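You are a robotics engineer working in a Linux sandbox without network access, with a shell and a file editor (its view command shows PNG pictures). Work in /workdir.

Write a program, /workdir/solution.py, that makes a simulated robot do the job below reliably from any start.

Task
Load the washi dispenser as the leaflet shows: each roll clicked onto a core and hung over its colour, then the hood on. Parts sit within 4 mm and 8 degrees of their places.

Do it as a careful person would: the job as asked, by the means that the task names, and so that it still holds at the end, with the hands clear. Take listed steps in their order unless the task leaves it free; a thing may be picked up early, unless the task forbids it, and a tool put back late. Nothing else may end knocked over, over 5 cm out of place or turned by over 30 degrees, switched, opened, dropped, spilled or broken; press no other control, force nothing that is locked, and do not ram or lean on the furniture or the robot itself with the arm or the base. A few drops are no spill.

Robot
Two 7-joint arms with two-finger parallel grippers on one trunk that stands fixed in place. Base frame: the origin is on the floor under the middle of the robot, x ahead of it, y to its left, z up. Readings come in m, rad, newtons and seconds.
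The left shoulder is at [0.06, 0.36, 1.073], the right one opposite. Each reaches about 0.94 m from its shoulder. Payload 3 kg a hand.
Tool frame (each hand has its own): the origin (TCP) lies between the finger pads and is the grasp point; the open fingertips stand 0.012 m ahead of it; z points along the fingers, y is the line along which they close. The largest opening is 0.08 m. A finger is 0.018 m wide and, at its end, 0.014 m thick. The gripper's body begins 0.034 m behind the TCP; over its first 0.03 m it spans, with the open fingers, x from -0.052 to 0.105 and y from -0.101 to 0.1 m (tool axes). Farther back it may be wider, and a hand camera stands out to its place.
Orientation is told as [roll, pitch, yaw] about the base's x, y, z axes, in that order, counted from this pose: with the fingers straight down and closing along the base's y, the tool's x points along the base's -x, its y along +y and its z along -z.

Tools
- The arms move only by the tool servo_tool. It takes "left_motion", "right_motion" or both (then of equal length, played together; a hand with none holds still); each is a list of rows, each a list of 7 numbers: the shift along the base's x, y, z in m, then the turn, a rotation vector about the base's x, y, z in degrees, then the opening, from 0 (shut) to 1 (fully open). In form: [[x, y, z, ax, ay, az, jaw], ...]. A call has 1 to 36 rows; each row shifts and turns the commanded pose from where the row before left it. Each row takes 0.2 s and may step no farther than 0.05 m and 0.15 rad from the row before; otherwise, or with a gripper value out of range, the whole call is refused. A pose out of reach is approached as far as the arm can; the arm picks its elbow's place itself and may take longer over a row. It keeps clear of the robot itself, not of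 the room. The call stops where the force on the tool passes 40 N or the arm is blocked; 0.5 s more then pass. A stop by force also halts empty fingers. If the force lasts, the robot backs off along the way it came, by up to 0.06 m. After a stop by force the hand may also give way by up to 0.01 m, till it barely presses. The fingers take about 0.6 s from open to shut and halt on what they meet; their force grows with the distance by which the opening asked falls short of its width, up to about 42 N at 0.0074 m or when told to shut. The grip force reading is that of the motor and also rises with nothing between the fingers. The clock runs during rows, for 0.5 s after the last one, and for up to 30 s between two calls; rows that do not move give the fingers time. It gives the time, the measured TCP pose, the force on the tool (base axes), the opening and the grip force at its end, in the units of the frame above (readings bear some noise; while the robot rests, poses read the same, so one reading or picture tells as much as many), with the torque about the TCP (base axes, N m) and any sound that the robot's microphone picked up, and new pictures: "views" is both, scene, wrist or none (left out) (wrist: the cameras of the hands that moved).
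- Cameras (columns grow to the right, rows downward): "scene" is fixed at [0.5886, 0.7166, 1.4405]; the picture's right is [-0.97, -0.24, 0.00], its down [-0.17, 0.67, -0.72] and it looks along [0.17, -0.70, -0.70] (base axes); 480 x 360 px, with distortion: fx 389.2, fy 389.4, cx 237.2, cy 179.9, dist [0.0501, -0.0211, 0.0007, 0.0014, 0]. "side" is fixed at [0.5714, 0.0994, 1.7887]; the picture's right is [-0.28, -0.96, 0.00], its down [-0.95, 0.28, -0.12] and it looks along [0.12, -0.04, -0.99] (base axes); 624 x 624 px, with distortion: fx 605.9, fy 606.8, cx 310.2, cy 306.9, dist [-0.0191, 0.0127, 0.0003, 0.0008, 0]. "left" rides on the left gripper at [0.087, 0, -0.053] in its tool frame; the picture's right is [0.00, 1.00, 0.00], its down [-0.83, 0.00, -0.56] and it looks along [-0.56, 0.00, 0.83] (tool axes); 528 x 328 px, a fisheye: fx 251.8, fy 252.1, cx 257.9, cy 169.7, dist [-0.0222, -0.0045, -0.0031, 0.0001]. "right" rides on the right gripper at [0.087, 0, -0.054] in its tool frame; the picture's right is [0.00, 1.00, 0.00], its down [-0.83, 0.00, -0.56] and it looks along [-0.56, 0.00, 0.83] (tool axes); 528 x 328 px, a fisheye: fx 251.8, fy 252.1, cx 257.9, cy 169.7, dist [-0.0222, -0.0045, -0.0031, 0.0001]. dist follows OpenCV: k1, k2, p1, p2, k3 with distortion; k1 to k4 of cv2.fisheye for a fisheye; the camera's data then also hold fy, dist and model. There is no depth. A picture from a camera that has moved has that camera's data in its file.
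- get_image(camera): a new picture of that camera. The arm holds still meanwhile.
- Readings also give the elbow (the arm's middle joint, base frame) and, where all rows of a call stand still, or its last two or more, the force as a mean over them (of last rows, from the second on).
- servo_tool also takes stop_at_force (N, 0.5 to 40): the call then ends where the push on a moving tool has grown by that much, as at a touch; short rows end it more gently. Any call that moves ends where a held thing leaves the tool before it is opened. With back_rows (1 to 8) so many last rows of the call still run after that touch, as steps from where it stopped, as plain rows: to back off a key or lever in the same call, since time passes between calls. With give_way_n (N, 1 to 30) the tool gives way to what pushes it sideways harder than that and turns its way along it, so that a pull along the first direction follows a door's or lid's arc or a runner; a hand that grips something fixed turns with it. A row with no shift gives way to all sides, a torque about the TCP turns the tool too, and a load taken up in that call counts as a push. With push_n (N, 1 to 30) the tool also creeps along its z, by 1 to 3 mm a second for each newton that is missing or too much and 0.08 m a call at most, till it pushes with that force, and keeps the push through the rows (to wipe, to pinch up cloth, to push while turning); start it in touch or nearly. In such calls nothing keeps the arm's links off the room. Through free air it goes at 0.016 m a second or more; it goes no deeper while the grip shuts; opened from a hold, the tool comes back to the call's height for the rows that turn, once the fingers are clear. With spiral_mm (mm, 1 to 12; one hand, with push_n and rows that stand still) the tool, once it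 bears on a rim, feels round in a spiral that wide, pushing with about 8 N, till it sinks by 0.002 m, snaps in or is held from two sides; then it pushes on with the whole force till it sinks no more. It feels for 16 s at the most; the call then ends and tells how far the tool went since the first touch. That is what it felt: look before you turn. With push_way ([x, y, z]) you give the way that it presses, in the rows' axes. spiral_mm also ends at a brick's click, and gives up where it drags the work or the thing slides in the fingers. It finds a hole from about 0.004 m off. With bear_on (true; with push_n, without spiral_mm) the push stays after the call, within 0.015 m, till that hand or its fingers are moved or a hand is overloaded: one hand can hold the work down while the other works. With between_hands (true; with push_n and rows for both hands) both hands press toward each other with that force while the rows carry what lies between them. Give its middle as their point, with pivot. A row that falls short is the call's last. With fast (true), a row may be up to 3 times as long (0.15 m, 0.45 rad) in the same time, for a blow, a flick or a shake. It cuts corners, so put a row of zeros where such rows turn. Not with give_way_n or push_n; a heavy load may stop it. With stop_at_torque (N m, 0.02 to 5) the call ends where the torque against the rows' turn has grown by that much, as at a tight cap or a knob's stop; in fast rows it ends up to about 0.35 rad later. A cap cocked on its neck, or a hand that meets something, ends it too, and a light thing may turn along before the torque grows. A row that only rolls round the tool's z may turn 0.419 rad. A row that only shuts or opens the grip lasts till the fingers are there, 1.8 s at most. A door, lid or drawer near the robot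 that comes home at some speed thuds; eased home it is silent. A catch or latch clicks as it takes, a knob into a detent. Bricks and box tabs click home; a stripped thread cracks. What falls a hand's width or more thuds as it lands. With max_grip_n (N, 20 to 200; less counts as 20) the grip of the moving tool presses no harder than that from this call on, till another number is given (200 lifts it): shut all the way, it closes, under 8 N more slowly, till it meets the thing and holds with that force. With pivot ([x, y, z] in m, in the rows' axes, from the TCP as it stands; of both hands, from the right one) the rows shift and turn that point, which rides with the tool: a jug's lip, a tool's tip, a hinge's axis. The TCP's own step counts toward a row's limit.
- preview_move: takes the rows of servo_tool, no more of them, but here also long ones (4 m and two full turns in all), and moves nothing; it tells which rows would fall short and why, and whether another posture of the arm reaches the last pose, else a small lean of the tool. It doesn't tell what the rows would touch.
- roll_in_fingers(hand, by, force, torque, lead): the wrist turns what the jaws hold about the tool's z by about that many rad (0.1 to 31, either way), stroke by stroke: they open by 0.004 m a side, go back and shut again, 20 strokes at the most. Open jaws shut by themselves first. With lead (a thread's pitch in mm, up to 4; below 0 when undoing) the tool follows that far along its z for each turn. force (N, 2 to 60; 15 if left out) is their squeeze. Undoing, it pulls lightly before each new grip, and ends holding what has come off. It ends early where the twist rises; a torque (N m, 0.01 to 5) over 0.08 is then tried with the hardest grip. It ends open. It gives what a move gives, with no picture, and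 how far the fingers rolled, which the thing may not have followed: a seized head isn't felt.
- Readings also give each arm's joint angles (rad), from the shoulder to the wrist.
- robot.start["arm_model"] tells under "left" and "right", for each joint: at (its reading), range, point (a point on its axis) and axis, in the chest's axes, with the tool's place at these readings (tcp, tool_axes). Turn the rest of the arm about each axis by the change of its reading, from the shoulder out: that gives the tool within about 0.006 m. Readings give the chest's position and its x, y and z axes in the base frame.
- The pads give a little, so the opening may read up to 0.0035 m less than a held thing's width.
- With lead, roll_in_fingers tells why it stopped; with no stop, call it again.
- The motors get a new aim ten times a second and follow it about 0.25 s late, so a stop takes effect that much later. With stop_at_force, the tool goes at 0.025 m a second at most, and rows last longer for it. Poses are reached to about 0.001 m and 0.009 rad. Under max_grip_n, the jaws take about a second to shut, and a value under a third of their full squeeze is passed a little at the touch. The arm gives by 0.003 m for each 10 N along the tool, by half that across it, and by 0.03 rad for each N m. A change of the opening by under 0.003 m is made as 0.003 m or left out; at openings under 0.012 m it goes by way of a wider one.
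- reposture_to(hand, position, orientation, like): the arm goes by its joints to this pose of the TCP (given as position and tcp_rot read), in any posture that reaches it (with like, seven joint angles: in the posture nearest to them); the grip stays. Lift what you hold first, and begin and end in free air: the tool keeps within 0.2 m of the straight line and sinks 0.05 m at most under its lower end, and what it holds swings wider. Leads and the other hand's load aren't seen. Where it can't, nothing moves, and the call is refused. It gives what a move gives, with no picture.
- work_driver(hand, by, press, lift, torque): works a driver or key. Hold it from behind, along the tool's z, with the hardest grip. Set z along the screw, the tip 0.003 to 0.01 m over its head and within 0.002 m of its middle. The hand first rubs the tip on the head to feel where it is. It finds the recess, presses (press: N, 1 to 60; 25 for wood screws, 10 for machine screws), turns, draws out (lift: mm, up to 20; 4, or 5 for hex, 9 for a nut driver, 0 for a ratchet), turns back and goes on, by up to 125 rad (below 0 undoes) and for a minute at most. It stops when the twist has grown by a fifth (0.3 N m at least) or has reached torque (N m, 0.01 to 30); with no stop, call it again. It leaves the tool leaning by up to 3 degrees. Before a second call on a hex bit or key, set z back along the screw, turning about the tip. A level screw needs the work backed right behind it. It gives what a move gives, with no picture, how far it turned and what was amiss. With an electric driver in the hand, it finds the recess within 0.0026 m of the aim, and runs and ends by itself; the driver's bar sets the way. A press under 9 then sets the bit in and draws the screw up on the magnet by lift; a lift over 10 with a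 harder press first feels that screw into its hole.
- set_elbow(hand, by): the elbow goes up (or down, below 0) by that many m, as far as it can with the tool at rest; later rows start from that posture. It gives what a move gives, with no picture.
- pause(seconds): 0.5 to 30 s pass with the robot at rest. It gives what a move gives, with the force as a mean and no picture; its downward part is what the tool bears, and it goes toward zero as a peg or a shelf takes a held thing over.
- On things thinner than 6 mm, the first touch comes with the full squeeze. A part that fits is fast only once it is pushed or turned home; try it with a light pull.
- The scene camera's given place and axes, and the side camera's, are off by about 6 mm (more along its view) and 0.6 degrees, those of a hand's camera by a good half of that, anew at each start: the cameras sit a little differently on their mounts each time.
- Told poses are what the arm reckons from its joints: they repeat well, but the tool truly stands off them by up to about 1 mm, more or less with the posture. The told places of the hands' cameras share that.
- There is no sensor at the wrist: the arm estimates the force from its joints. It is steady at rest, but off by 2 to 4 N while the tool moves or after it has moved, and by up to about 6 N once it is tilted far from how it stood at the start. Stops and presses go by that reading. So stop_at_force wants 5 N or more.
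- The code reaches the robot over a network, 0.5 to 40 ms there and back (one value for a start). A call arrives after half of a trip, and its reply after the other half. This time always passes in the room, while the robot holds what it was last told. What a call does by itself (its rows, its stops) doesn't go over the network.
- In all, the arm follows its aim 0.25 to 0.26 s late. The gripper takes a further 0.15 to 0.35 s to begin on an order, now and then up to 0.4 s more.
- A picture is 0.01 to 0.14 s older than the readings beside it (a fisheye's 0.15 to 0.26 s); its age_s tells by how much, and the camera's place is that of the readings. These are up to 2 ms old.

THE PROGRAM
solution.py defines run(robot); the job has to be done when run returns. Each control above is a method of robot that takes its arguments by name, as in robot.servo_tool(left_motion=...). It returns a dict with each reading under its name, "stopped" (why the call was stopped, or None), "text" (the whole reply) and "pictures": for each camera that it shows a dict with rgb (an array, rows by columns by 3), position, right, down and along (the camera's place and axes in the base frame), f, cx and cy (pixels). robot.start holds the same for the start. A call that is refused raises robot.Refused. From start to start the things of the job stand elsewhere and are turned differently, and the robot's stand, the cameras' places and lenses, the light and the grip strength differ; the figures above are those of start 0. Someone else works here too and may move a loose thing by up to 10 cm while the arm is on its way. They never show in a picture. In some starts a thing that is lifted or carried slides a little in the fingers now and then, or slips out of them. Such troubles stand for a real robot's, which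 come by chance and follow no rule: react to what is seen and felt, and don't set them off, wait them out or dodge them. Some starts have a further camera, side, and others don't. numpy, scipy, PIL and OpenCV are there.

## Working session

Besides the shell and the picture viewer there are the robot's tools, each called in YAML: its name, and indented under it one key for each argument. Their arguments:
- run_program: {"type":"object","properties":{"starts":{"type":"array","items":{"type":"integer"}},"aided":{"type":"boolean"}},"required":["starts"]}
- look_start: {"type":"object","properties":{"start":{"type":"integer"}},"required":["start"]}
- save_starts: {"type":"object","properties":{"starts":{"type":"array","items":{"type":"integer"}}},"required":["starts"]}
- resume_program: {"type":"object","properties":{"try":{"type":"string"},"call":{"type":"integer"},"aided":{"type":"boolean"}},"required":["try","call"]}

Start 0 reads:
time: 0.0
left_position: [0.5106, 0.2804, 0.9993]
left_tcp_rot: [0.0, 0.002, -0.002]
left_ft_force: [0.0, 0.0, 0.0]
left_ft_torque: [0.0, 0.0, 0.0]
left_grip_width: 0.08
left_gripper_force: 0.0
left_joint angles: [0.086, -0.171, 0.089, 2.464, 0.021, 0.85, 0.159]
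left_elbow: [0.086, 0.35, 1.398]
right_position: [0.4884, -0.1938, 0.9977]
right_tcp_rot: [0.0, 0.0, 0.002]
right_ft_force: [0.0, 0.0, 0.0]
right_ft_torque: [0.0, 0.0, 0.0]
right_grip_width: 0.08
right_gripper_force: 0.0
right_joint angles: [0.267, -0.166, 0.103, 2.463, 0.021, 0.845, 0.351]
right_elbow: [0.0859, -0.3441, 1.398]
chest position: [0.0, -0.0, 1.073]
chest axes: [[1.0, 0.0, 0.0], [0.0, 1.0, 0.0], [0.0, 0.0, 1.0]]
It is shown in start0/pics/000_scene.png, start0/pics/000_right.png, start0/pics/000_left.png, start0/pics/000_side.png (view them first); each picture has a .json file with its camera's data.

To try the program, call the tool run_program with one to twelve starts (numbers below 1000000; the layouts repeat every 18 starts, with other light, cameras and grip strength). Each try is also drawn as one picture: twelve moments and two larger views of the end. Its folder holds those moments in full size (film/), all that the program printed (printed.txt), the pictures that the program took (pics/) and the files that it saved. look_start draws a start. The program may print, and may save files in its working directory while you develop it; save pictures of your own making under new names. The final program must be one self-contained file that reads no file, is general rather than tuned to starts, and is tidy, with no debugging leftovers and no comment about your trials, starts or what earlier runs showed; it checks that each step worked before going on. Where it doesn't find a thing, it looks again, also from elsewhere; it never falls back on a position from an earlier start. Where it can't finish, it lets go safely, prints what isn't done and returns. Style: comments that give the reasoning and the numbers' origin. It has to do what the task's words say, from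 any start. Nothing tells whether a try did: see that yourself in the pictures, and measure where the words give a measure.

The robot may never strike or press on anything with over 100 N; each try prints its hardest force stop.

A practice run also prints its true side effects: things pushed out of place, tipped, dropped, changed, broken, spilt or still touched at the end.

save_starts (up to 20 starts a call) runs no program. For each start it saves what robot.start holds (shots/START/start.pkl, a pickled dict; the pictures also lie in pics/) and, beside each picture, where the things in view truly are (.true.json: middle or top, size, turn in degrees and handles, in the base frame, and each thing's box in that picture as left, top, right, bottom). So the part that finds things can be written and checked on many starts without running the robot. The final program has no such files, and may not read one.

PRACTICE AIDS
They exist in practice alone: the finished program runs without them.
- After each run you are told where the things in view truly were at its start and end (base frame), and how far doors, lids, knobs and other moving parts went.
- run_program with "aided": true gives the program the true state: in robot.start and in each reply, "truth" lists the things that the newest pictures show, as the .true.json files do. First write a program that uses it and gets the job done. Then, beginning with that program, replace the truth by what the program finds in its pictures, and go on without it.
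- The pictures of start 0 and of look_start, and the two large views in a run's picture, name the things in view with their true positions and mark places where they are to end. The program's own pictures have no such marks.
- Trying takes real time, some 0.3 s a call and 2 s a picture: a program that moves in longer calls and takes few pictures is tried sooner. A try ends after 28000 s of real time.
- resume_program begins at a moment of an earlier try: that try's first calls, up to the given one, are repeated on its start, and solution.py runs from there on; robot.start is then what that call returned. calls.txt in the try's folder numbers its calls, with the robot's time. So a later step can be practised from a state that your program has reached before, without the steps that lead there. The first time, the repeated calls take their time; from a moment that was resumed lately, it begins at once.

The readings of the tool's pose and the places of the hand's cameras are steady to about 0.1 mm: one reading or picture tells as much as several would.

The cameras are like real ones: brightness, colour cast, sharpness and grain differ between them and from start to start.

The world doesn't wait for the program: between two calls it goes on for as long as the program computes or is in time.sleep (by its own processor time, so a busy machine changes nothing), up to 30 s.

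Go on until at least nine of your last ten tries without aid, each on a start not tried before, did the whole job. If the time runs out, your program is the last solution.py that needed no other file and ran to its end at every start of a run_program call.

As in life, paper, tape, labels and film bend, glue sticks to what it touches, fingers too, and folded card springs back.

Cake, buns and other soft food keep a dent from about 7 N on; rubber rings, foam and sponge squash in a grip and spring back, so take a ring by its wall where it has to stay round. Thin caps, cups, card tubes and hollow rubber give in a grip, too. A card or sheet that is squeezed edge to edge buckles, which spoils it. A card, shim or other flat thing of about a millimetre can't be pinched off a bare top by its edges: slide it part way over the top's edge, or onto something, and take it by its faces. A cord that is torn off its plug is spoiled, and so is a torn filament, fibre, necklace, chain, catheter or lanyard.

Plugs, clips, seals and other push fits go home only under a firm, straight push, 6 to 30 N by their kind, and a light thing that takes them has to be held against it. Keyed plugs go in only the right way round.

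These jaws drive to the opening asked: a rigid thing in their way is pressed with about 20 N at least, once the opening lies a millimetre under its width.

```bash
cd /workdir; ls -laR . | head -50; cat start0/pics/*.json; nproc; free -g; python3 -V
```

```text
.:
total 16
drwxr-xr-x  4 agent agent 4096 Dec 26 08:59 .
drwxr-xr-x 22 root  root  4096 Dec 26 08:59 ..
drwxr-xr-x  2 agent agent 4096 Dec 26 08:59 pics
drwxr-xr-x  3 agent agent 4096 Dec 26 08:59 start0

./pics:
total 8
drwxr-xr-x 2 agent agent 4096 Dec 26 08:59 .
drwxr-xr-x 4 agent agent 4096 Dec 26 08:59 ..

./start0:
total 12
drwxr-xr-x 3 agent agent 4096 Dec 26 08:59 .
drwxr-xr-x 4 agent agent 4096 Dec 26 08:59 ..
drwxr-xr-x 2 agent agent 4096 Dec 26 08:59 pics

./start0/pics:
total 1288
drwxr-xr-x 2 agent agent   4096 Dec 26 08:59 .
drwxr-xr-x 3 agent agent   4096 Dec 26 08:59 ..
-rw-r--r-- 1 agent agent    274 Jan  1  1970 000_left.json
-rw-r--r-- 1 agent agent 240101 Jan  1  1970 000_left.png
-rw-r--r-- 1 agent agent    274 Jan  1  1970 000_right.json
-rw-r--r-- 1 agent agent 251290 Jan  1  1970 000_right.png
-rw-r--r-- 1 agent agent    277 Jan  1  1970 000_scene.json
-rw-r--r-- 1 agent agent 282674 Jan  1  1970 000_scene.png
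-rw-r--r-- 1 agent agent    275 Jan  1  1970 000_side.json
-rw-r--r-- 1 agent agent 508838 Jan  1  1970 000_side.png
{"position": [0.4247, 0.2817, 1.0527], "right": [0.0011, 1.0, -0.0003], "down": [0.8281, -0.0007, 0.5606], "along": [0.5606, -0.001, -0.8281], "f": 251.8, "cx": 257.9, "cy": 169.7, "fy": 252.1, "dist": [-0.0222, -0.0045, -0.0031, 0.0001], "model": "fisheye", "age_s": 0.167}{"position": [0.4021, -0.1947, 1.0509], "right": [-0.0019, 1.0, -0.0007], "down": [0.8269, 0.002, 0.5623], "along": [0.5623, 0.0005, -0.8269], "f": 251.8, "cx": 257.9, "cy": 169.7, "fy": 252.1, "dist": [-0.0222, -0.0045, -0.0031, 0.0001], "model": "fisheye", "age_s": 0.172}{"position": [0.5886, 0.7166, 1.4405], "right": [-0.9705, -0.2411, 0.0], "down": [-0.1676, 0.6749, -0.7186], "along": [0.1732, -0.6974, -0.6954], "f": 389.2, "cx": 237.2, "cy": 179.9, "fy": 389.4, "dist": [0.0501, -0.0211, 0.0007, 0.0014, 0], "model": "radial", "age_s": 0.057}{"position": [0.5714, 0.0994, 1.7887], "right": [-0.2827, -0.9592, 0.0], "down": [-0.9518, 0.2805, -0.1238], "along": [0.1187, -0.035, -0.9923], "f": 605.9, "cx": 310.2, "cy": 306.9, "fy": 606.8, "dist": [-0.0191, 0.0127, 0.0003, 0.0008, 0], "model": "radial", "age_s": 0.11}2
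               total        used        free      shared  buff/cache   available
Mem:               3           0           3           0           0           3
Swap:              0           0           0
Python 3.13.15
```

View /workdir/start0/pics/000_scene.png

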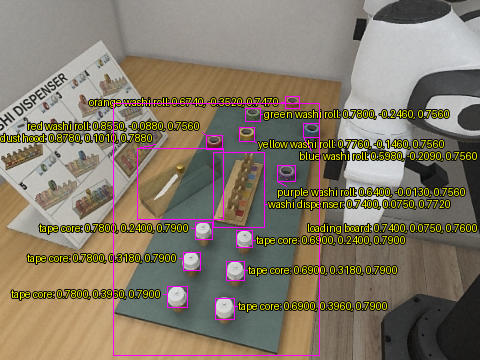

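View /workdir/start0/pics/000_side.png

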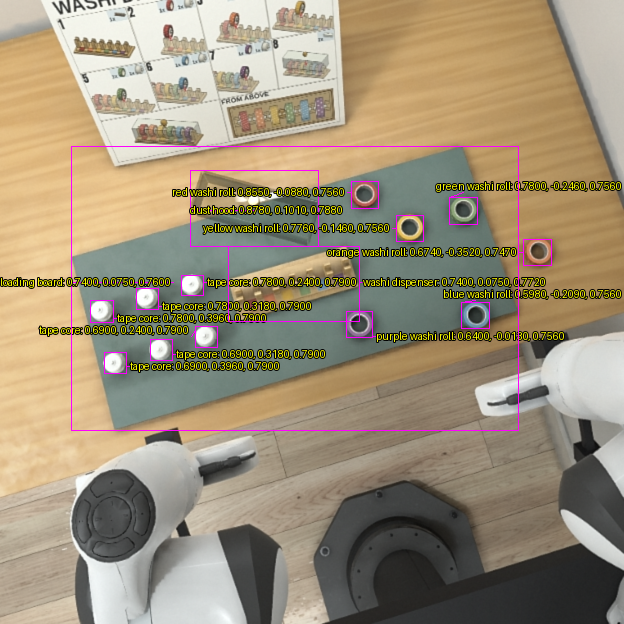

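View /workdir/start0/pics/000_left.png

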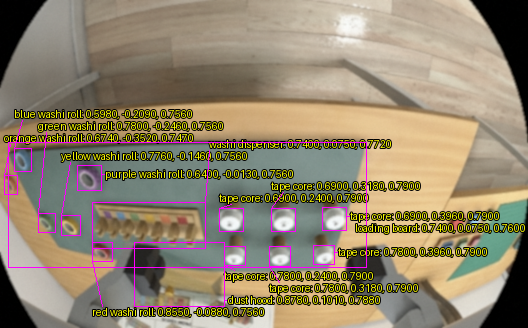

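View /workdir/start0/pics/000_right.png

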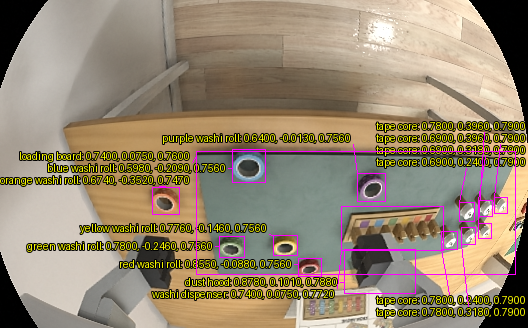

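save_starts:
  starts: [0,1,2,3,4,5,6,7,8,9,10,11,12,13,14,15,16,17]

```text
shots/0: start.pkl, pics/000_scene.true.json, pics/000_right.true.json, pics/000_left.true.json, pics/000_side.true.json
shots/1: start.pkl, pics/000_scene.true.json, pics/000_right.true.json, pics/000_left.true.json, pics/000_side.true.json
shots/2: start.pkl, pics/000_scene.true.json, pics/000_right.true.json, pics/000_left.true.json, pics/000_side.true.json
shots/3: start.pkl, pics/000_scene.true.json, pics/000_right.true.json, pics/000_left.true.json, pics/000_side.true.json
shots/4: start.pkl, pics/000_scene.true.json, pics/000_right.true.json, pics/000_left.true.json, pics/000_side.true.json
shots/5: start.pkl, pics/000_scene.true.json, pics/000_right.true.json, pics/000_left.true.json, pics/000_side.true.json
shots/6: start.pkl, pics/000_scene.true.json, pics/000_right.true.json, pics/000_left.true.json, pics/000_side.true.json
shots/7: start.pkl, pics/000_scene.true.json, pics/000_right.true.json, pics/000_left.true.json, pics/000_side.true.json
shots/8: start.pkl, pics/000_scene.true.json, pics/000_right.true.json, pics/000_left.true.json, pics/000_side.true.json
shots/9: start.pkl, pics/000_scene.true.json, pics/000_right.true.json, pics/000_left.true.json, pics/000_side.true.json
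shots/10: start.pkl, pics/000_scene.true.json, pics/000_right.true.json, pics/000_left.true.json, pics/000_side.true.json
shots/11: start.pkl, pics/000_scene.true.json, pics/000_right.true.json, pics/000_left.true.json, pics/000_side.true.json
shots/12: start.pkl, pics/000_scene.true.json, pics/000_right.true.json, pics/000_left.true.json, pics/000_side.true.json
shots/13: start.pkl, pics/000_scene.true.json, pics/000_right.true.json, pics/000_left.true.json, pics/000_side.true.json
shots/14: start.pkl, pics/000_scene.true.json, pics/000_right.true.json, pics/000_left.true.json, pics/000_side.true.json
shots/15: start.pkl, pics/000_scene.true.json, pics/000_right.true.json, pics/000_left.true.json, pics/000_side.true.json
shots/16: start.pkl, pics/000_scene.true.json, pics/000_right.true.json, pics/000_left.true.json, pics/000_side.true.json
shots/17: start.pkl, pics/000_scene.true.json, pics/000_right.true.json, pics/000_left.true.json, pics/000_side.true.json
```

```bash
cd /workdir; ls shots/0 shots/0/pics; cat shots/0/pics/000_side.true.json; python3 -c "
import pickle
s=pickle.load(open('shots/0/start.pkl','rb'))
for k,v in s.items():
    if k=='pictures':
        for c,p in v.items(): print(c,{a:(b if a!='rgb' else b.shape) for a,b in p.items()})
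    else: print(k,repr(v))
"; pip list 2>/dev/null
```

```text
shots/0:
pics
start.pkl

shots/0/pics:
000_left.json
000_left.png
000_left.true.json
000_right.json
000_right.png
000_right.true.json
000_scene.json
000_scene.png
000_scene.true.json
000_side.json
000_side.png
000_side.true.json
{"time_s": 0.0, "things": [{"name": "tape core", "centre": [0.69, 0.24, 0.79], "size": [0.035, 0.035, 0.028], "yaw": 90.0, "tilt": 0, "foot_top_z": [0.776, 0.804], "box": [195, 326, 217, 347]}, {"name": "tape core", "centre": [0.69, 0.318, 0.79], "size": [0.035, 0.035, 0.028], "yaw": 90.0, "tilt": 0, "foot_top_z": [0.776, 0.804], "box": [150, 339, 172, 360]}, {"name": "tape core", "centre": [0.69, 0.396, 0.79], "size": [0.035, 0.035, 0.028], "yaw": 90.0, "tilt": 0, "foot_top_z": [0.776, 0.804], "box": [104, 352, 126, 373]}, {"name": "tape core", "centre": [0.78, 0.24, 0.79], "size": [0.035, 0.035, 0.028], "yaw": 90.0, "tilt": 0, "foot_top_z": [0.776, 0.804], "box": [181, 275, 203, 295]}, {"name": "tape core", "centre": [0.78, 0.318, 0.79], "size": [0.035, 0.035, 0.028], "yaw": 90.0, "tilt": 0, "foot_top_z": [0.776, 0.804], "box": [136, 288, 158, 309]}, {"name": "tape core", "centre": [0.78, 0.396, 0.79], "size": [0.035, 0.035, 0.028], "yaw": 90.0, "tilt": 0, "foot_top_z": [0.776, 0.804], "box": [90, 300, 113, 322]}, {"name": "dust hood", "centre": [0.878, 0.101, 0.788], "size": [0.205, 0.066, 0.079], "yaw": 58.0, "tilt": 0, "foot_top_z": [0.749, 0.828], "box": [190, 170, 318, 246]}, {"name": "red washi roll", "centre": [0.855, -0.088, 0.756], "size": [0.044, 0.044, 0.015], "yaw": 124.0, "tilt": 0, "foot_top_z": [0.749, 0.764], "box": [351, 181, 378, 208]}, {"name": "orange washi roll", "centre": [0.674, -0.352, 0.747], "size": [0.044, 0.044, 0.015], "yaw": -109.0, "tilt": 0, "foot_top_z":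 [0.74, 0.755], "box": [523, 239, 551, 265]}, {"name": "yellow washi roll", "centre": [0.776, -0.146, 0.756], "size": [0.044, 0.044, 0.015], "yaw": -117.0, "tilt": 0, "foot_top_z": [0.749, 0.764], "box": [396, 215, 423, 241]}, {"name": "green washi roll", "centre": [0.78, -0.246, 0.756], "size": [0.044, 0.044, 0.015], "yaw": 90.0, "tilt": 0, "foot_top_z": [0.749, 0.764], "box": [449, 197, 477, 224]}, {"name": "blue washi roll", "centre": [0.598, -0.209, 0.756], "size": [0.044, 0.044, 0.015], "yaw": -77.0, "tilt": 0, "foot_top_z": [0.749, 0.764], "box": [461, 302, 489, 328]}, {"name": "purple washi roll", "centre": [0.64, -0.013, 0.756], "size": [0.044, 0.044, 0.015], "yaw": 176.0, "tilt": 0, "foot_top_z": [0.749, 0.764], "box": [346, 311, 372, 337]}, {"name": "washi dispenser", "centre": [0.74, 0.075, 0.772], "size": [0.213, 0.074, 0.047], "yaw": -90.0, "tilt": 0, "foot_top_z": [0.749, 0.796], "box": [228, 246, 359, 321]}, {"name": "loading board", "centre": [0.74, 0.075, 0.76], "size": [0.72, 0.31, 0.041], "yaw": -90.0, "tilt": 0, "foot_top_z": [0.74, 0.781], "box": [71, 146, 518, 430]}]}stopped None
text 'time: 0.0\nleft_position: [0.5106, 0.2804, 0.9993]\nleft_tcp_rot: [0.0, 0.002, -0.002]\nleft_ft_force: [0.0, 0.0, 0.0]\nleft_ft_torque: [0.0, 0.0, 0.0]\nleft_grip_width: 0.08\nleft_gripper_force: 0.0\nleft_joint angles: [0.086, -0.171, 0.089, 2.464, 0.021, 0.85, 0.159]\nleft_elbow: [0.086, 0.35, 1.398]\nright_position: [0.4884, -0.1938, 0.9977]\nright_tcp_rot: [0.0, 0.0, 0.002]\nright_ft_force: [0.0, 0.0, 0.0]\nright_ft_torque: [0.0, 0.0, 0.0]\nright_grip_width: 0.08\nright_gripper_force: 0.0\nright_joint angles: [0.267, -0.166, 0.103, 2.463, 0.021, 0.845, 0.351]\nright_elbow: [0.0859, -0.3441, 1.398]\nchest position: [0.0, -0.0, 1.073]\nchest axes: [[1.0, 0.0, 0.0],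 [0.0, 1.0, 0.0], [0.0, 0.0, 1.0]]'
time 0.0
left_position [0.5106, 0.2804, 0.9993]
left_tcp_rot [0.0, 0.002, -0.002]
left_ft_force [0.0, 0.0, 0.0]
left_ft_torque [0.0, 0.0, 0.0]
left_grip_width 0.08
left_gripper_force 0.0
left_joint angles [0.086, -0.171, 0.089, 2.464, 0.021, 0.85, 0.159]
left_elbow [0.086, 0.35, 1.398]
right_position [0.4884, -0.1938, 0.9977]
right_tcp_rot [0.0, 0.0, 0.002]
right_ft_force [0.0, 0.0, 0.0]
right_ft_torque [0.0, 0.0, 0.0]
right_grip_width 0.08
right_gripper_force 0.0
right_joint angles [0.267, -0.166, 0.103, 2.463, 0.021, 0.845, 0.351]
right_elbow [0.0859, -0.3441, 1.398]
chest position [0.0, -0.0, 1.073]
chest axes [[1.0, 0.0, 0.0], [0.0, 1.0, 0.0], [0.0, 0.0, 1.0]]
scene {'position': array([0.5886, 0.7166, 1.4405]), 'right': array([-0.9705, -0.2411,  0.    ]), 'down': array([-0.1676,  0.6749, -0.7186]), 'along': array([ 0.1732, -0.6974, -0.6954]), 'f': 389.2, 'cx': 237.2, 'cy': 179.9, 'fy': 389.4, 'dist': array([ 0.0501, -0.0211,  0.0007,  0.0014,  0.    ]), 'model': 'radial', 'age_s': 0.057, 'rgb': (360, 480, 3)}
right {'position': array([ 0.4021, -0.1947,  1.0509]), 'right': array([-1.9e-03,  1.0e+00, -7.0e-04]), 'down': array([0.8269, 0.002 , 0.5623]), 'along': array([ 5.623e-01,  5.000e-04, -8.269e-01]), 'f': 251.8, 'cx': 257.9, 'cy': 169.7, 'fy': 252.1, 'dist': array([-0.0222, -0.0045, -0.0031,  0.0001]), 'model': 'fisheye', 'age_s': 0.172, 'rgb': (328, 528, 3)}
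left {'position': array([0.4247, 0.2817, 1.0527]), 'right': array([ 1.1e-03,  1.0e+00, -3.0e-04]), 'down': array([ 8.281e-01, -7.000e-04,  5.606e-01]), 'along': array([ 0.5606, -0.001 , -0.8281]), 'f': 251.8, 'cx': 257.9, 'cy': 169.7, 'fy': 252.1, 'dist': array([-0.0222, -0.0045, -0.0031,  0.0001]), 'model': 'fisheye', 'age_s': 0.167, 'rgb': (328, 528, 3)}
side {'position': array([0.5714, 0.0994, 1.7887]), 'right': array([-0.2827, -0.9592,  0.    ]), 'down': array([-0.9518,  0.2805, -0.1238]), 'along': array([ 0.1187, -0.035 , -0.9923]), 'f': 605.9, 'cx': 310.2, 'cy': 306.9, 'fy': 606.8, 'dist': array([-0.0191,  0.0127,  0.0003,  0.0008,  0.    ]), 'model': 'radial', 'age_s': 0.11, 'rgb': (624, 624, 3)}
arm_model {'left': {'at': [0.08535, -0.17174, 0.08901, 2.4644, 0.02094, 0.85015, 0.15795], 'range': [[-2.86234, 2.86234], [-1.72788, 1.72788], [-2.86234, 2.86234], [0.10472, 3.03687], [-2.86234, 2.86234], [-0.57596, 3.12414], [-3.64774, 2.07694]], 'point': [[0.06, 0.36, 0.0], [0.06, 0.36, 0.0], [0.0062, 0.3646, 0.3113], [0.0862, 0.3504, 0.3254], [0.4242, 0.2943, 0.1334], [0.4242, 0.2943, 0.1334], [0.5109, 0.2803, 0.0263]], 'axis': [[0.0, 0.0, -1.0], [0.0852, 0.9964, 0.0], [0.1703, -0.0146, -0.9853], [0.1721, 0.985, 0.0152], [-0.7407, 0.1192, 0.6611], [0.1584, 0.9874, -0.0006], [0.0017, 0.0003, 1.0]], 'slides': [False, False, False, False, False, False, False], 'tcp': [0.5108, 0.2803, -0.0737], 'tool_axes': [[-1.0, 0.001, 0.0017], [0.001, 1.0, -0.0003], [-0.0017, -0.0003, -1.0]]}, 'right': {'at': [0.26634, -0.16563, 0.10315, 2.46249, 0.02164, 0.84404, 0.35151], 'range': [[-2.86234, 2.86234], [-1.72788, 1.72788], [-2.86234, 2.86234], [0.10472, 3.03687], [-2.86234, 2.86234], [-0.57596, 3.12414], [-3.64774, 2.07694]], 'point': [[0.06, -0.36, 0.0], [0.06, -0.36, 0.0], [0.0097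, -0.3737, 0.3117], [0.0856, -0.3442, 0.3252], [0.4056, -0.2243, 0.1317], [0.4056, -0.2243, 0.1317], [0.4882, -0.1938, 0.0247]], 'axis': [[0.0, 0.0, 1.0], [-0.2633, 0.9647, 0.0], [-0.159, -0.0434, 0.9863], [-0.3599, 0.9328, -0.017], [0.7012, 0.2584, -0.6644], [-0.3465, 0.9381, -0.0008], [0.0003, -0.0007, -1.0]], 'slides': [False, False, False, False, False, False, False], 'tcp': [0.4883, -0.1939, -0.0753], 'tool_axes': [[-1.0, -0.0023, -0.0003], [-0.0023, 1.0, -0.0007], [0.0003, -0.0007, -1.0]]}}
```

```bash
cd /workdir; mkdir -p v; python3 -c "
import json,glob,pickle
for s in range(18):
    st=pickle.load(open(f'shots/{s}/start.pkl','rb'))
    print('==',s,list(st['pictures']),st['left_position'],st['right_position'],st['chest position'],st['pictures']['scene']['position'],st['pictures']['scene']['along'],st['pictures']['scene']['rgb'].shape, st['pictures']['left']['rgb'].shape, st['pictures']['left']['model'],st['pictures']['left']['f'])
    T={}
    for f in glob.glob(f'shots/{s}/pics/*.true.json'):
        for t in json.load(open(f))['things']:
            T[(t['name'],tuple(t['centre']))]=t
    for k in sorted(T): print('  ',k,T[k]['size'],T[k]['yaw'],T[k]['tilt'],T[k]['foot_top_z'])
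" > v/all.txt; head -130 v/all.txt; grep == v/all.txt
```

```text
== 0 ['scene', 'right', 'left', 'side'] [0.5106, 0.2804, 0.9993] [0.4884, -0.1938, 0.9977] [0.0, -0.0, 1.073] [0.5886 0.7166 1.4405] [ 0.1732 -0.6974 -0.6954] (360, 480, 3) (328, 528, 3) fisheye 251.8
   ('blue washi roll', (0.598, -0.209, 0.756)) [0.044, 0.044, 0.015] -77.0 0 [0.749, 0.764]
   ('dust hood', (0.878, 0.101, 0.788)) [0.205, 0.066, 0.079] 58.0 0 [0.749, 0.828]
   ('green washi roll', (0.78, -0.246, 0.756)) [0.044, 0.044, 0.015] 90.0 0 [0.749, 0.764]
   ('loading board', (0.74, 0.075, 0.76)) [0.72, 0.31, 0.041] -90.0 0 [0.74, 0.781]
   ('orange washi roll', (0.674, -0.352, 0.747)) [0.044, 0.044, 0.015] -109.0 0 [0.74, 0.755]
   ('purple washi roll', (0.64, -0.013, 0.756)) [0.044, 0.044, 0.015] 176.0 0 [0.749, 0.764]
   ('red washi roll', (0.855, -0.088, 0.756)) [0.044, 0.044, 0.015] 124.0 0 [0.749, 0.764]
   ('tape core', (0.69, 0.24, 0.79)) [0.035, 0.035, 0.028] 90.0 0 [0.776, 0.804]
   ('tape core', (0.69, 0.318, 0.79)) [0.035, 0.035, 0.028] 90.0 0 [0.776, 0.804]
   ('tape core', (0.69, 0.396, 0.79)) [0.035, 0.035, 0.028] 90.0 0 [0.776, 0.804]
   ('tape core', (0.78, 0.24, 0.79)) [0.035, 0.035, 0.028] 90.0 0 [0.776, 0.804]
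   ('tape core', (0.78, 0.318, 0.79)) [0.035, 0.035, 0.028] 90.0 0 [0.776, 0.804]
   ('tape core', (0.78, 0.396, 0.79)) [0.035, 0.035, 0.028] 90.0 0 [0.776, 0.804]
   ('washi dispenser', (0.74, 0.075, 0.772)) [0.213, 0.074, 0.047] -90.0 0 [0.749, 0.796]
   ('yellow washi roll', (0.776, -0.146, 0.756)) [0.044, 0.044, 0.015] -117.0 0 [0.749, 0.764]
== 1 ['scene', 'right', 'left', 'side'] [0.5168, 0.2539, 1.0687] [0.5461, -0.3151, 0.9924] [0.0001, -0.0001, 1.073] [0.891  0.5508 1.5794] [-0.2825 -0.6    -0.7485] (360, 480, 3) (328, 528, 3) fisheye 251.8
   ('blue washi roll', (0.445, -0.067, 0.756)) [0.044, 0.044, 0.015] -129.0 0 [0.749, 0.764]
   ('dust hood', (0.772, 0.067, 0.786)) [0.205, 0.066, 0.079] 75.0 6 [0.74, 0.831]
   ('green washi roll', (0.63, -0.296, 0.756)) [0.044, 0.044, 0.015] 90.0 0 [0.749, 0.764]
   ('loading board', (0.59, 0.025, 0.76)) [0.72, 0.31, 0.041] -90.0 0 [0.74, 0.781]
   ('orange washi roll', (0.512, -0.235, 0.756)) [0.044, 0.044, 0.015] 10.0 0 [0.749, 0.764]
   ('purple washi roll', (0.444, -0.215, 0.756)) [0.044, 0.044, 0.015] -25.0 0 [0.749, 0.764]
   ('red washi roll', (0.681, -0.231, 0.756)) [0.044, 0.044, 0.015] -135.0 0 [0.749, 0.764]
   ('tape core', (0.54, 0.19, 0.79)) [0.035, 0.035, 0.028] 90.0 0 [0.776, 0.804]
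   ('tape core', (0.54, 0.268, 0.79)) [0.035, 0.035, 0.028] 90.0 0 [0.776, 0.804]
   ('tape core', (0.54, 0.346, 0.79)) [0.035, 0.035, 0.028] 90.0 0 [0.776, 0.804]
   ('tape core', (0.63, 0.19, 0.79)) [0.035, 0.035, 0.028] 90.0 0 [0.776, 0.804]
   ('tape core', (0.63, 0.268, 0.79)) [0.035, 0.035, 0.028] 90.0 0 [0.776, 0.804]
   ('tape core', (0.63, 0.346, 0.79)) [0.035, 0.035, 0.028] 90.0 0 [0.776, 0.804]
   ('washi dispenser', (0.59, 0.025, 0.772)) [0.213, 0.074, 0.047] -90.0 0 [0.749, 0.796]
   ('yellow washi roll', (0.475, -0.405, 0.747)) [0.044, 0.044, 0.015] 27.0 0 [0.74, 0.755]
== 2 ['scene', 'right', 'left', 'side'] [0.6055, 0.1809, 1.0441] [0.6364, -0.2668, 1.0247] [0.0, -0.0001, 1.0731] [0.1475 0.8619 1.6883] [ 0.3752 -0.6242 -0.6852] (360, 480, 3) (328, 528, 3) fisheye 251.8
   ('blue washi roll', (0.56, 0.098, 0.756)) [0.044, 0.044, 0.015] -29.0 0 [0.749, 0.764]
   ('dust hood', (0.818, -0.132, 0.786)) [0.205, 0.066, 0.079] 84.0 9 [0.74, 0.831]
   ('green washi roll', (0.68, -0.246, 0.756)) [0.044, 0.044, 0.015] 90.0 0 [0.749, 0.764]
   ('loading board', (0.64, 0.075, 0.76)) [0.72, 0.31, 0.041] -90.0 0 [0.74, 0.781]
   ('orange washi roll', (0.549, -0.235, 0.756)) [0.044, 0.044, 0.015] 71.0 0 [0.749, 0.764]
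   ('purple washi roll', (0.602, -0.383, 0.747)) [0.044, 0.044, 0.015] 82.0 0 [0.74, 0.755]
   ('red washi roll', (0.77, 0.096, 0.756)) [0.044, 0.044, 0.015] 63.0 0 [0.749, 0.764]
   ('tape core', (0.59, 0.24, 0.79)) [0.035, 0.035, 0.028] 90.0 0 [0.776, 0.804]
   ('tape core', (0.59, 0.318, 0.79)) [0.035, 0.035, 0.028] 90.0 0 [0.776, 0.804]
   ('tape core', (0.59, 0.396, 0.79)) [0.035, 0.035, 0.028] 90.0 0 [0.776, 0.804]
   ('tape core', (0.68, 0.24, 0.79)) [0.035, 0.035, 0.028] 90.0 0 [0.776, 0.804]
   ('tape core', (0.68, 0.318, 0.79)) [0.035, 0.035, 0.028] 90.0 0 [0.776, 0.804]
   ('tape core', (0.68, 0.396, 0.79)) [0.035, 0.035, 0.028] 90.0 0 [0.776, 0.804]
   ('washi dispenser', (0.64, 0.075, 0.772)) [0.213, 0.074, 0.047] -90.0 0 [0.749, 0.796]
   ('yellow washi roll', (0.659, -0.177, 0.756)) [0.044, 0.044, 0.015] 22.0 0 [0.749, 0.764]
== 3 ['scene', 'right', 'left', 'side'] [0.5744, 0.2107, 1.0442] [0.6211, -0.3098, 1.059] [-0.0, -0.0002, 1.073] [-0.0289  0.173   1.5522] [ 0.6357 -0.3025 -0.7102] (360, 480, 3) (328, 528, 3) fisheye 251.8
   ('blue washi roll', (0.696, -0.243, 0.756)) [0.044, 0.044, 0.015] -23.0 0 [0.749, 0.764]
   ('dust hood', (0.464, 0.053, 0.788)) [0.205, 0.066, 0.079] -92.0 0 [0.749, 0.828]
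   ('green washi roll', (0.63, -0.346, 0.756)) [0.044, 0.044, 0.015] 90.0 0 [0.749, 0.764]
   ('loading board', (0.59, -0.025, 0.76)) [0.72, 0.31, 0.041] -90.0 0 [0.74, 0.781]
   ('orange washi roll', (0.695, -0.168, 0.756)) [0.044, 0.044, 0.015] 65.0 0 [0.749, 0.764]
   ('purple washi roll', (0.61, -0.483, 0.747)) [0.044, 0.044, 0.015] 175.0 0 [0.74, 0.755]
   ('red washi roll', (0.468, -0.204, 0.756)) [0.044, 0.044, 0.015] -81.0 0 [0.749, 0.764]
   ('tape core', (0.54, 0.14, 0.79)) [0.035, 0.035, 0.028] 90.0 0 [0.776, 0.804]
   ('tape core', (0.54, 0.218, 0.79)) [0.035, 0.035, 0.028] 90.0 0 [0.776, 0.804]
   ('tape core', (0.54, 0.296, 0.79)) [0.035, 0.035, 0.028] 90.0 0 [0.776, 0.804]
   ('tape core', (0.63, 0.14, 0.79)) [0.035, 0.035, 0.028] 90.0 0 [0.776, 0.804]
   ('tape core', (0.63, 0.218, 0.79)) [0.035, 0.035, 0.028] 90.0 0 [0.776, 0.804]
   ('tape core', (0.63, 0.296, 0.79)) [0.035, 0.035, 0.028] 90.0 0 [0.776, 0.804]
   ('washi dispenser', (0.59, -0.025, 0.772)) [0.213, 0.074, 0.047] -90.0 0 [0.749, 0.796]
   ('yellow washi roll', (0.52, -0.271, 0.756)) [0.044, 0.044, 0.015] -73.0 0 [0.749, 0.764]
== 4 ['scene', 'right', 'left', 'side'] [0.5835, 0.186, 1.0977] [0.5638, -0.2211, 1.0639] [0.0001, -0.0001, 1.0731] [0.0695 0.5444 1.3974] [ 0.6549 -0.4878 -0.5771] (360, 480, 3) (328, 528, 3) fisheye 251.8
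   ('blue washi roll', (0.828, -0.365, 0.747)) [0.044, 0.044, 0.015] 65.0 0 [0.74, 0.755]
   ('dust hood', (0.874, 0.074, 0.788)) [0.205, 0.066, 0.079] 99.0 0 [0.749, 0.828]
   ('green washi roll', (0.78, -0.246, 0.756)) [0.044, 0.044, 0.015] 90.0 0 [0.749, 0.764]
   ('loading board', (0.74, 0.075, 0.76)) [0.72, 0.31, 0.041] -90.0 0 [0.74, 0.781]
   ('orange washi roll', (0.626, -0.096, 0.756)) [0.044, 0.044, 0.015] 109.0 0 [0.749, 0.764]
   ('purple washi roll', (0.882, -0.246, 0.756)) [0.044, 0.044, 0.015] -139.0 0 [0.749, 0.764]
   ('red washi roll', (0.672, -0.181, 0.756)) [0.044, 0.044, 0.015] -26.0 0 [0.749, 0.764]
   ('tape core', (0.69, 0.24, 0.79)) [0.035, 0.035, 0.028] 90.0 0 [0.776, 0.804]
   ('tape core', (0.69, 0.318, 0.79)) [0.035, 0.035, 0.028] 90.0 0 [0.776, 0.804]
   ('tape core', (0.69, 0.396, 0.79)) [0.035, 0.035, 0.028] 90.0 0 [0.776, 0.804]
   ('tape core', (0.78, 0.24, 0.79)) [0.035, 0.035, 0.028] 90.0 0 [0.776, 0.804]
   ('tape core', (0.78, 0.318, 0.79)) [0.035, 0.035, 0.028] 90.0 0 [0.776, 0.804]
   ('tape core', (0.78, 0.396, 0.79)) [0.035, 0.035, 0.028] 90.0 0 [0.776, 0.804]
   ('washi dispenser', (0.74, 0.075, 0.772)) [0.213, 0.074, 0.047] -90.0 0 [0.749, 0.796]
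   ('yellow washi roll', (0.623, -0.354, 0.747)) [0.044, 0.044, 0.015] 58.0 0 [0.74, 0.755]
== 5 ['scene', 'right', 'left', 'side'] [0.6246, 0.2662, 1.021] [0.4974, -0.2088, 1.0521] [-0.0003, 0.0001, 1.0728] [0.0599 0.9147 1.5466] [ 0.3745 -0.7278 -0.5745] (360, 480, 3) (328, 528, 3) fisheye 251.8
   ('blue washi roll', (0.345, -0.165, 0.756)) [0.044, 0.044, 0.015] 0.0 0 [0.749, 0.764]
   ('dispenser leaflet', (0.822, -0.019, 0.873)) [0.42, 0.193, 0.265] -96.0 0 [0.74, 1.005]
   ('dust hood', (0.55, -0.025, 0.788)) [0.205, 0.066, 0.079] -90.0 0 [0.749, 0.828]
   ('green washi roll', (0.48, -0.346, 0.756)) [0.044, 0.044, 0.015] 90.0 0 [0.749, 0.764]
   ('loading board', (0.44, -0.025, 0.76)) [0.72, 0.31, 0.041] -90.0 0 [0.74, 0.781]
   ('orange washi roll', (0.322, -0.006, 0.756)) [0.044, 0.044, 0.015] -174.0 0 [0.749, 0.764]
   ('purple washi roll', (0.35, 0.074, 0.756)) [0.044, 0.044, 0.015] -53.0 0 [0.749, 0.764]
   ('red washi roll', (0.629, -0.137, 0.747)) [0.044, 0.044, 0.015] 22.0 0 [0.74, 0.755]
   ('tape core', (0.39, 0.14, 0.79)) [0.035, 0.035, 0.028] 90.0 0 [0.776, 0.804]
   ('tape core', (0.39, 0.218, 0.79)) [0.035, 0.035, 0.028] 90.0 0 [0.776, 0.804]
   ('tape core', (0.39, 0.296, 0.79)) [0.035, 0.035, 0.028] 90.0 0 [0.776, 0.804]
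   ('tape core', (0.48, 0.14, 0.79)) [0.035, 0.035, 0.028] 90.0 0 [0.776, 0.804]
   ('tape core', (0.48, 0.218, 0.79)) [0.035, 0.035, 0.028] 90.0 0 [0.776, 0.804]
   ('tape core', (0.48, 0.296, 0.79)) [0.035, 0.035, 0.028] 90.0 0 [0.776, 0.804]
   ('washi dispenser', (0.44, -0.025, 0.772)) [0.213, 0.074, 0.047] -90.0 0 [0.749, 0.796]
   ('yellow washi roll', (0.351, -0.092, 0.756)) [0.044, 0.044, 0.015] 40.0 0 [0.749, 0.764]
== 6 ['scene', 'right', 'left', 'side'] [0.5604, 0.2206, 1.0864] [0.5978, -0.2895, 1.0797] [0.0, 0.0, 1.0732] [0.8112 0.5927 1.5326] [-0.1146 -0.6505 -0.7509] (360, 480, 3) (328, 528, 3) fisheye 251.8
   ('blue washi roll', (0.772, -0.344, 0.756)) [0.044, 0.044, 0.015] 173.0 0 [0.749, 0.764]
   ('dust hood', (0.756, 0.265, 0.788)) [0.205, 0.066, 0.079] 89.0 0 [0.749, 0.828]
   ('green washi roll', (0.68, -0.346, 0.756)) [0.044, 0.044, 0.015] 90.0 0 [0.749, 0.764]
   ('loading board', (0.64, -0.025, 0.76)) [0.72, 0.31, 0.041] -90.0 0 [0.74, 0.781]
   ('orange washi roll', (0.729, -0.13, 0.756)) [0.044, 0.044, 0.015] -27.0 0 [0.749, 0.764]
   ('purple washi roll', (0.791, -0.208, 0.756)) [0.044, 0.044, 0.015] 124.0 0 [0.749, 0.764]
   ('red washi roll', (0.523, -0.197, 0.756)) [0.044, 0.044, 0.015] 17.0 0 [0.749, 0.764]
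   ('tape core', (0.59, 0.14, 0.79)) [0.035, 0.035, 0.028] 90.0 0 [0.776, 0.804]
   ('tape core', (0.59, 0.218, 0.79)) [0.035, 0.035, 0.028] 90.0 0 [0.776, 0.804]
   ('tape core', (0.59, 0.296, 0.79)) [0.035, 0.035, 0.028] 90.0 0 [0.776, 0.804]
   ('tape core', (0.68, 0.14, 0.79)) [0.035, 0.035, 0.028] 90.0 0 [0.776, 0.804]
   ('tape core', (0.68, 0.218, 0.79)) [0.035, 0.035, 0.028] 90.0 0 [0.776, 0.804]
   ('tape core', (0.68, 0.296, 0.79)) [0.035, 0.035, 0.028] 90.0 0 [0.776, 0.804]
   ('washi dispenser', (0.64, -0.025, 0.772)) [0.213, 0.074, 0.047] -90.0 0 [0.749, 0.796]
   ('yellow washi roll', (0.816, -0.43, 0.747)) [0.044, 0.044, 0.015] -89.0 0 [0.74, 0.755]
== 7 ['scene', 'right', 'left', 'side'] [0.5815, 0.3345, 1.0027] [0.5631, -0.2002, 1.0954] [-0.0001, 0.0001, 1.0731] [1.0409 0.5669 1.4826] [-0.3861 -0.6381 -0.6661] (360, 480, 3) (328, 528, 3) fisheye 251.8
   ('blue washi roll', (0.56, -0.24, 0.756)) [0.044, 0.044, 0.015] -49.0 0 [0.749, 0.764]
   ('dust hood', (0.841, 0.103, 0.788)) [0.205, 0.066, 0.079] 104.0 0 [0.749, 0.828]
   ('green washi roll', (0.73, -0.346, 0.756)) [0.044, 0.044, 0.015] 90.0 0 [0.749, 0.764]
   ('loading board', (0.69, -0.025, 0.76)) [0.72, 0.31, 0.041] -90.0 0 [0.74, 0.781]
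   ('orange washi roll', (0.814, -0.052, 0.756)) [0.044, 0.044, 0.015] 58.0 0 [0.749, 0.764]
   ('purple washi roll', (0.601, 0.084, 0.756)) [0.044, 0.044, 0.015] -175.0 0 [0.749, 0.764]
   ('red washi roll', (0.876, -0.136, 0.747)) [0.044, 0.044, 0.015] 169.0 0 [0.74, 0.755]
   ('tape core', (0.64, 0.14, 0.79)) [0.035, 0.035, 0.028] 90.0 0 [0.776, 0.804]
   ('tape core', (0.64, 0.218, 0.79)) [0.035, 0.035, 0.028] 90.0 0 [0.776, 0.804]
   ('tape core', (0.64, 0.296, 0.79)) [0.035, 0.035, 0.028] 90.0 0 [0.776, 0.804]
   ('tape core', (0.73, 0.14, 0.79)) [0.035, 0.035, 0.028] 90.0 0 [0.776, 0.804]
   ('tape core', (0.73, 0.218, 0.79)) [0.035, 0.035, 0.028] 90.0 0 [0.776, 0.804]
   ('tape core', (0.73, 0.296, 0.79)) [0.035, 0.035, 0.028] 90.0 0 [0.776, 0.804]
   ('washi dispenser', (0.69, -0.025, 0.772)) [0.213, 0.074, 0.047] -90.0 0 [0.749, 0.796]
   ('yellow washi roll', (0.662, -0.279, 0.756)) [0.044, 0.044, 0.015] -48.0 0 [0.749, 0.764]
== 8 ['scene', 'right', 'left', 'side'] [0.5071, 0.2379, 1.0028] [0.6123, -0.2166, 1.0689] [0.0001, 0.0001, 1.0729] [0.7592 0.507  1.6076] [-0.1745 -0.5666 -0.8053] (360, 480, 3) (328, 528, 3) fisheye 251.8
== 0 ['scene', 'right', 'left', 'side'] [0.5106, 0.2804, 0.9993] [0.4884, -0.1938, 0.9977] [0.0, -0.0, 1.073] [0.5886 0.7166 1.4405] [ 0.1732 -0.6974 -0.6954] (360, 480, 3) (328, 528, 3) fisheye 251.8
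== 1 ['scene', 'right', 'left', 'side'] [0.5168, 0.2539, 1.0687] [0.5461, -0.3151, 0.9924] [0.0001, -0.0001, 1.073] [0.891  0.5508 1.5794] [-0.2825 -0.6    -0.7485] (360, 480, 3) (328, 528, 3) fisheye 251.8
== 2 ['scene', 'right', 'left', 'side'] [0.6055, 0.1809, 1.0441] [0.6364, -0.2668, 1.0247] [0.0, -0.0001, 1.0731] [0.1475 0.8619 1.6883] [ 0.3752 -0.6242 -0.6852] (360, 480, 3) (328, 528, 3) fisheye 251.8
== 3 ['scene', 'right', 'left', 'side'] [0.5744, 0.2107, 1.0442] [0.6211, -0.3098, 1.059] [-0.0, -0.0002, 1.073] [-0.0289  0.173   1.5522] [ 0.6357 -0.3025 -0.7102] (360, 480, 3) (328, 528, 3) fisheye 251.8
== 4 ['scene', 'right', 'left', 'side'] [0.5835, 0.186, 1.0977] [0.5638, -0.2211, 1.0639] [0.0001, -0.0001, 1.0731] [0.0695 0.5444 1.3974] [ 0.6549 -0.4878 -0.5771] (360, 480, 3) (328, 528, 3) fisheye 251.8
== 5 ['scene', 'right', 'left', 'side'] [0.6246, 0.2662, 1.021] [0.4974, -0.2088, 1.0521] [-0.0003, 0.0001, 1.0728] [0.0599 0.9147 1.5466] [ 0.3745 -0.7278 -0.5745] (360, 480, 3) (328, 528, 3) fisheye 251.8
== 6 ['scene', 'right', 'left', 'side'] [0.5604, 0.2206, 1.0864] [0.5978, -0.2895, 1.0797] [0.0, 0.0, 1.0732] [0.8112 0.5927 1.5326] [-0.1146 -0.6505 -0.7509] (360, 480, 3) (328, 528, 3) fisheye 251.8
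== 7 ['scene', 'right', 'left', 'side'] [0.5815, 0.3345, 1.0027] [0.5631, -0.2002, 1.0954] [-0.0001, 0.0001, 1.0731] [1.0409 0.5669 1.4826] [-0.3861 -0.6381 -0.6661] (360, 480, 3) (328, 528, 3) fisheye 251.8
== 8 ['scene', 'right', 'left', 'side'] [0.5071, 0.2379, 1.0028] [0.6123, -0.2166, 1.0689] [0.0001, 0.0001, 1.0729] [0.7592 0.507  1.6076] [-0.1745 -0.5666 -0.8053] (360, 480, 3) (328, 528, 3) fisheye 251.8
== 9 ['scene', 'right', 'left', 'side'] [0.5379, 0.3005, 1.0397] [0.6304, -0.2341, 1.0885] [0.0001, 0.0001, 1.0731] [0.6527 0.6483 1.4168] [-0.0348 -0.7447 -0.6665] (360, 480, 3) (328, 528, 3) fisheye 251.8
== 10 ['scene', 'right', 'left', 'side'] [0.4822, 0.3219, 1.0291] [0.6685, -0.1831, 1.0593] [0.0001, -0.0001, 1.0732] [0.8938 0.49   1.6352] [-0.2555 -0.4756 -0.8417] (360, 480, 3) (328, 528, 3) fisheye 251.8
== 11 ['scene', 'right', 'left', 'side'] [0.555, 0.3241, 0.995] [0.6012, -0.1222, 1.0787] [0.0002, -0.0, 1.073] [1.0013 0.817  1.8277] [-0.2441 -0.6041 -0.7586] (360, 480, 3) (328, 528, 3) fisheye 251.8
== 12 ['scene', 'right', 'left', 'side'] [0.5379, 0.2235, 1.0456] [0.6249, -0.2462, 0.9989] [-0.0001, -0.0001, 1.0729] [1.0427 0.7811 2.2712] [-0.2907 -0.4215 -0.859 ] (360, 480, 3) (328, 528, 3) fisheye 251.8
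== 13 ['scene', 'right', 'left', 'side'] [0.5968, 0.1784, 1.0496] [0.5481, -0.2626, 0.9952] [0.0001, 0.0001, 1.0729] [0.8326 0.341  1.6507] [-0.2788 -0.4432 -0.852 ] (360, 480, 3) (328, 528, 3) fisheye 251.8
== 14 ['scene', 'right', 'left', 'side'] [0.6025, 0.2072, 1.0469] [0.5119, -0.2491, 0.9954] [0.0001, -0.0001, 1.0731] [0.7922 0.5728 1.5536] [-0.1042 -0.5868 -0.803 ] (360, 480, 3) (328, 528, 3) fisheye 251.8
== 15 ['scene', 'right', 'left', 'side'] [0.5726, 0.2982, 1.0859] [0.6063, -0.1497, 1.0242] [-0.0001, -0.0, 1.0729] [-0.0051  0.9985  1.5188] [ 0.4309 -0.7435 -0.5114] (360, 480, 3) (328, 528, 3) fisheye 251.8
== 16 ['scene', 'right', 'left', 'side'] [0.4967, 0.2882, 1.0179] [0.5294, -0.1094, 1.0458] [-0.0001, 0.0, 1.0731] [1.0926 0.5443 1.4216] [-0.5052 -0.5415 -0.672 ] (360, 480, 3) (328, 528, 3) fisheye 251.8
== 17 ['scene', 'right', 'left', 'side'] [0.5659, 0.2998, 1.0746] [0.6353, -0.2404, 1.0117] [-0.0, -0.0, 1.0731] [0.5036 0.9345 1.7374] [ 0.1575 -0.6992 -0.6974] (360, 480, 3) (328, 528, 3) fisheye 251.8
```

```bash
cd /workdir; python3 -c "
import cv2
im=cv2.imread('shots/0/pics/000_side.png')
cv2.imwrite('v/a.png',cv2.resize(im[0:175,40:360],None,fx=4,fy=4,interpolation=cv2.INTER_CUBIC))
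cv2.imwrite('v/b.png',cv2.resize(im[140:400,70:420],None,fx=4,fy=4,interpolation=cv2.INTER_CUBIC))
im=cv2.imread('shots/0/pics/000_scene.png')
cv2.imwrite('v/c.png',cv2.resize(im,None,fx=3,fy=3,interpolation=cv2.INTER_CUBIC))
"
```

```text
(no output)
```

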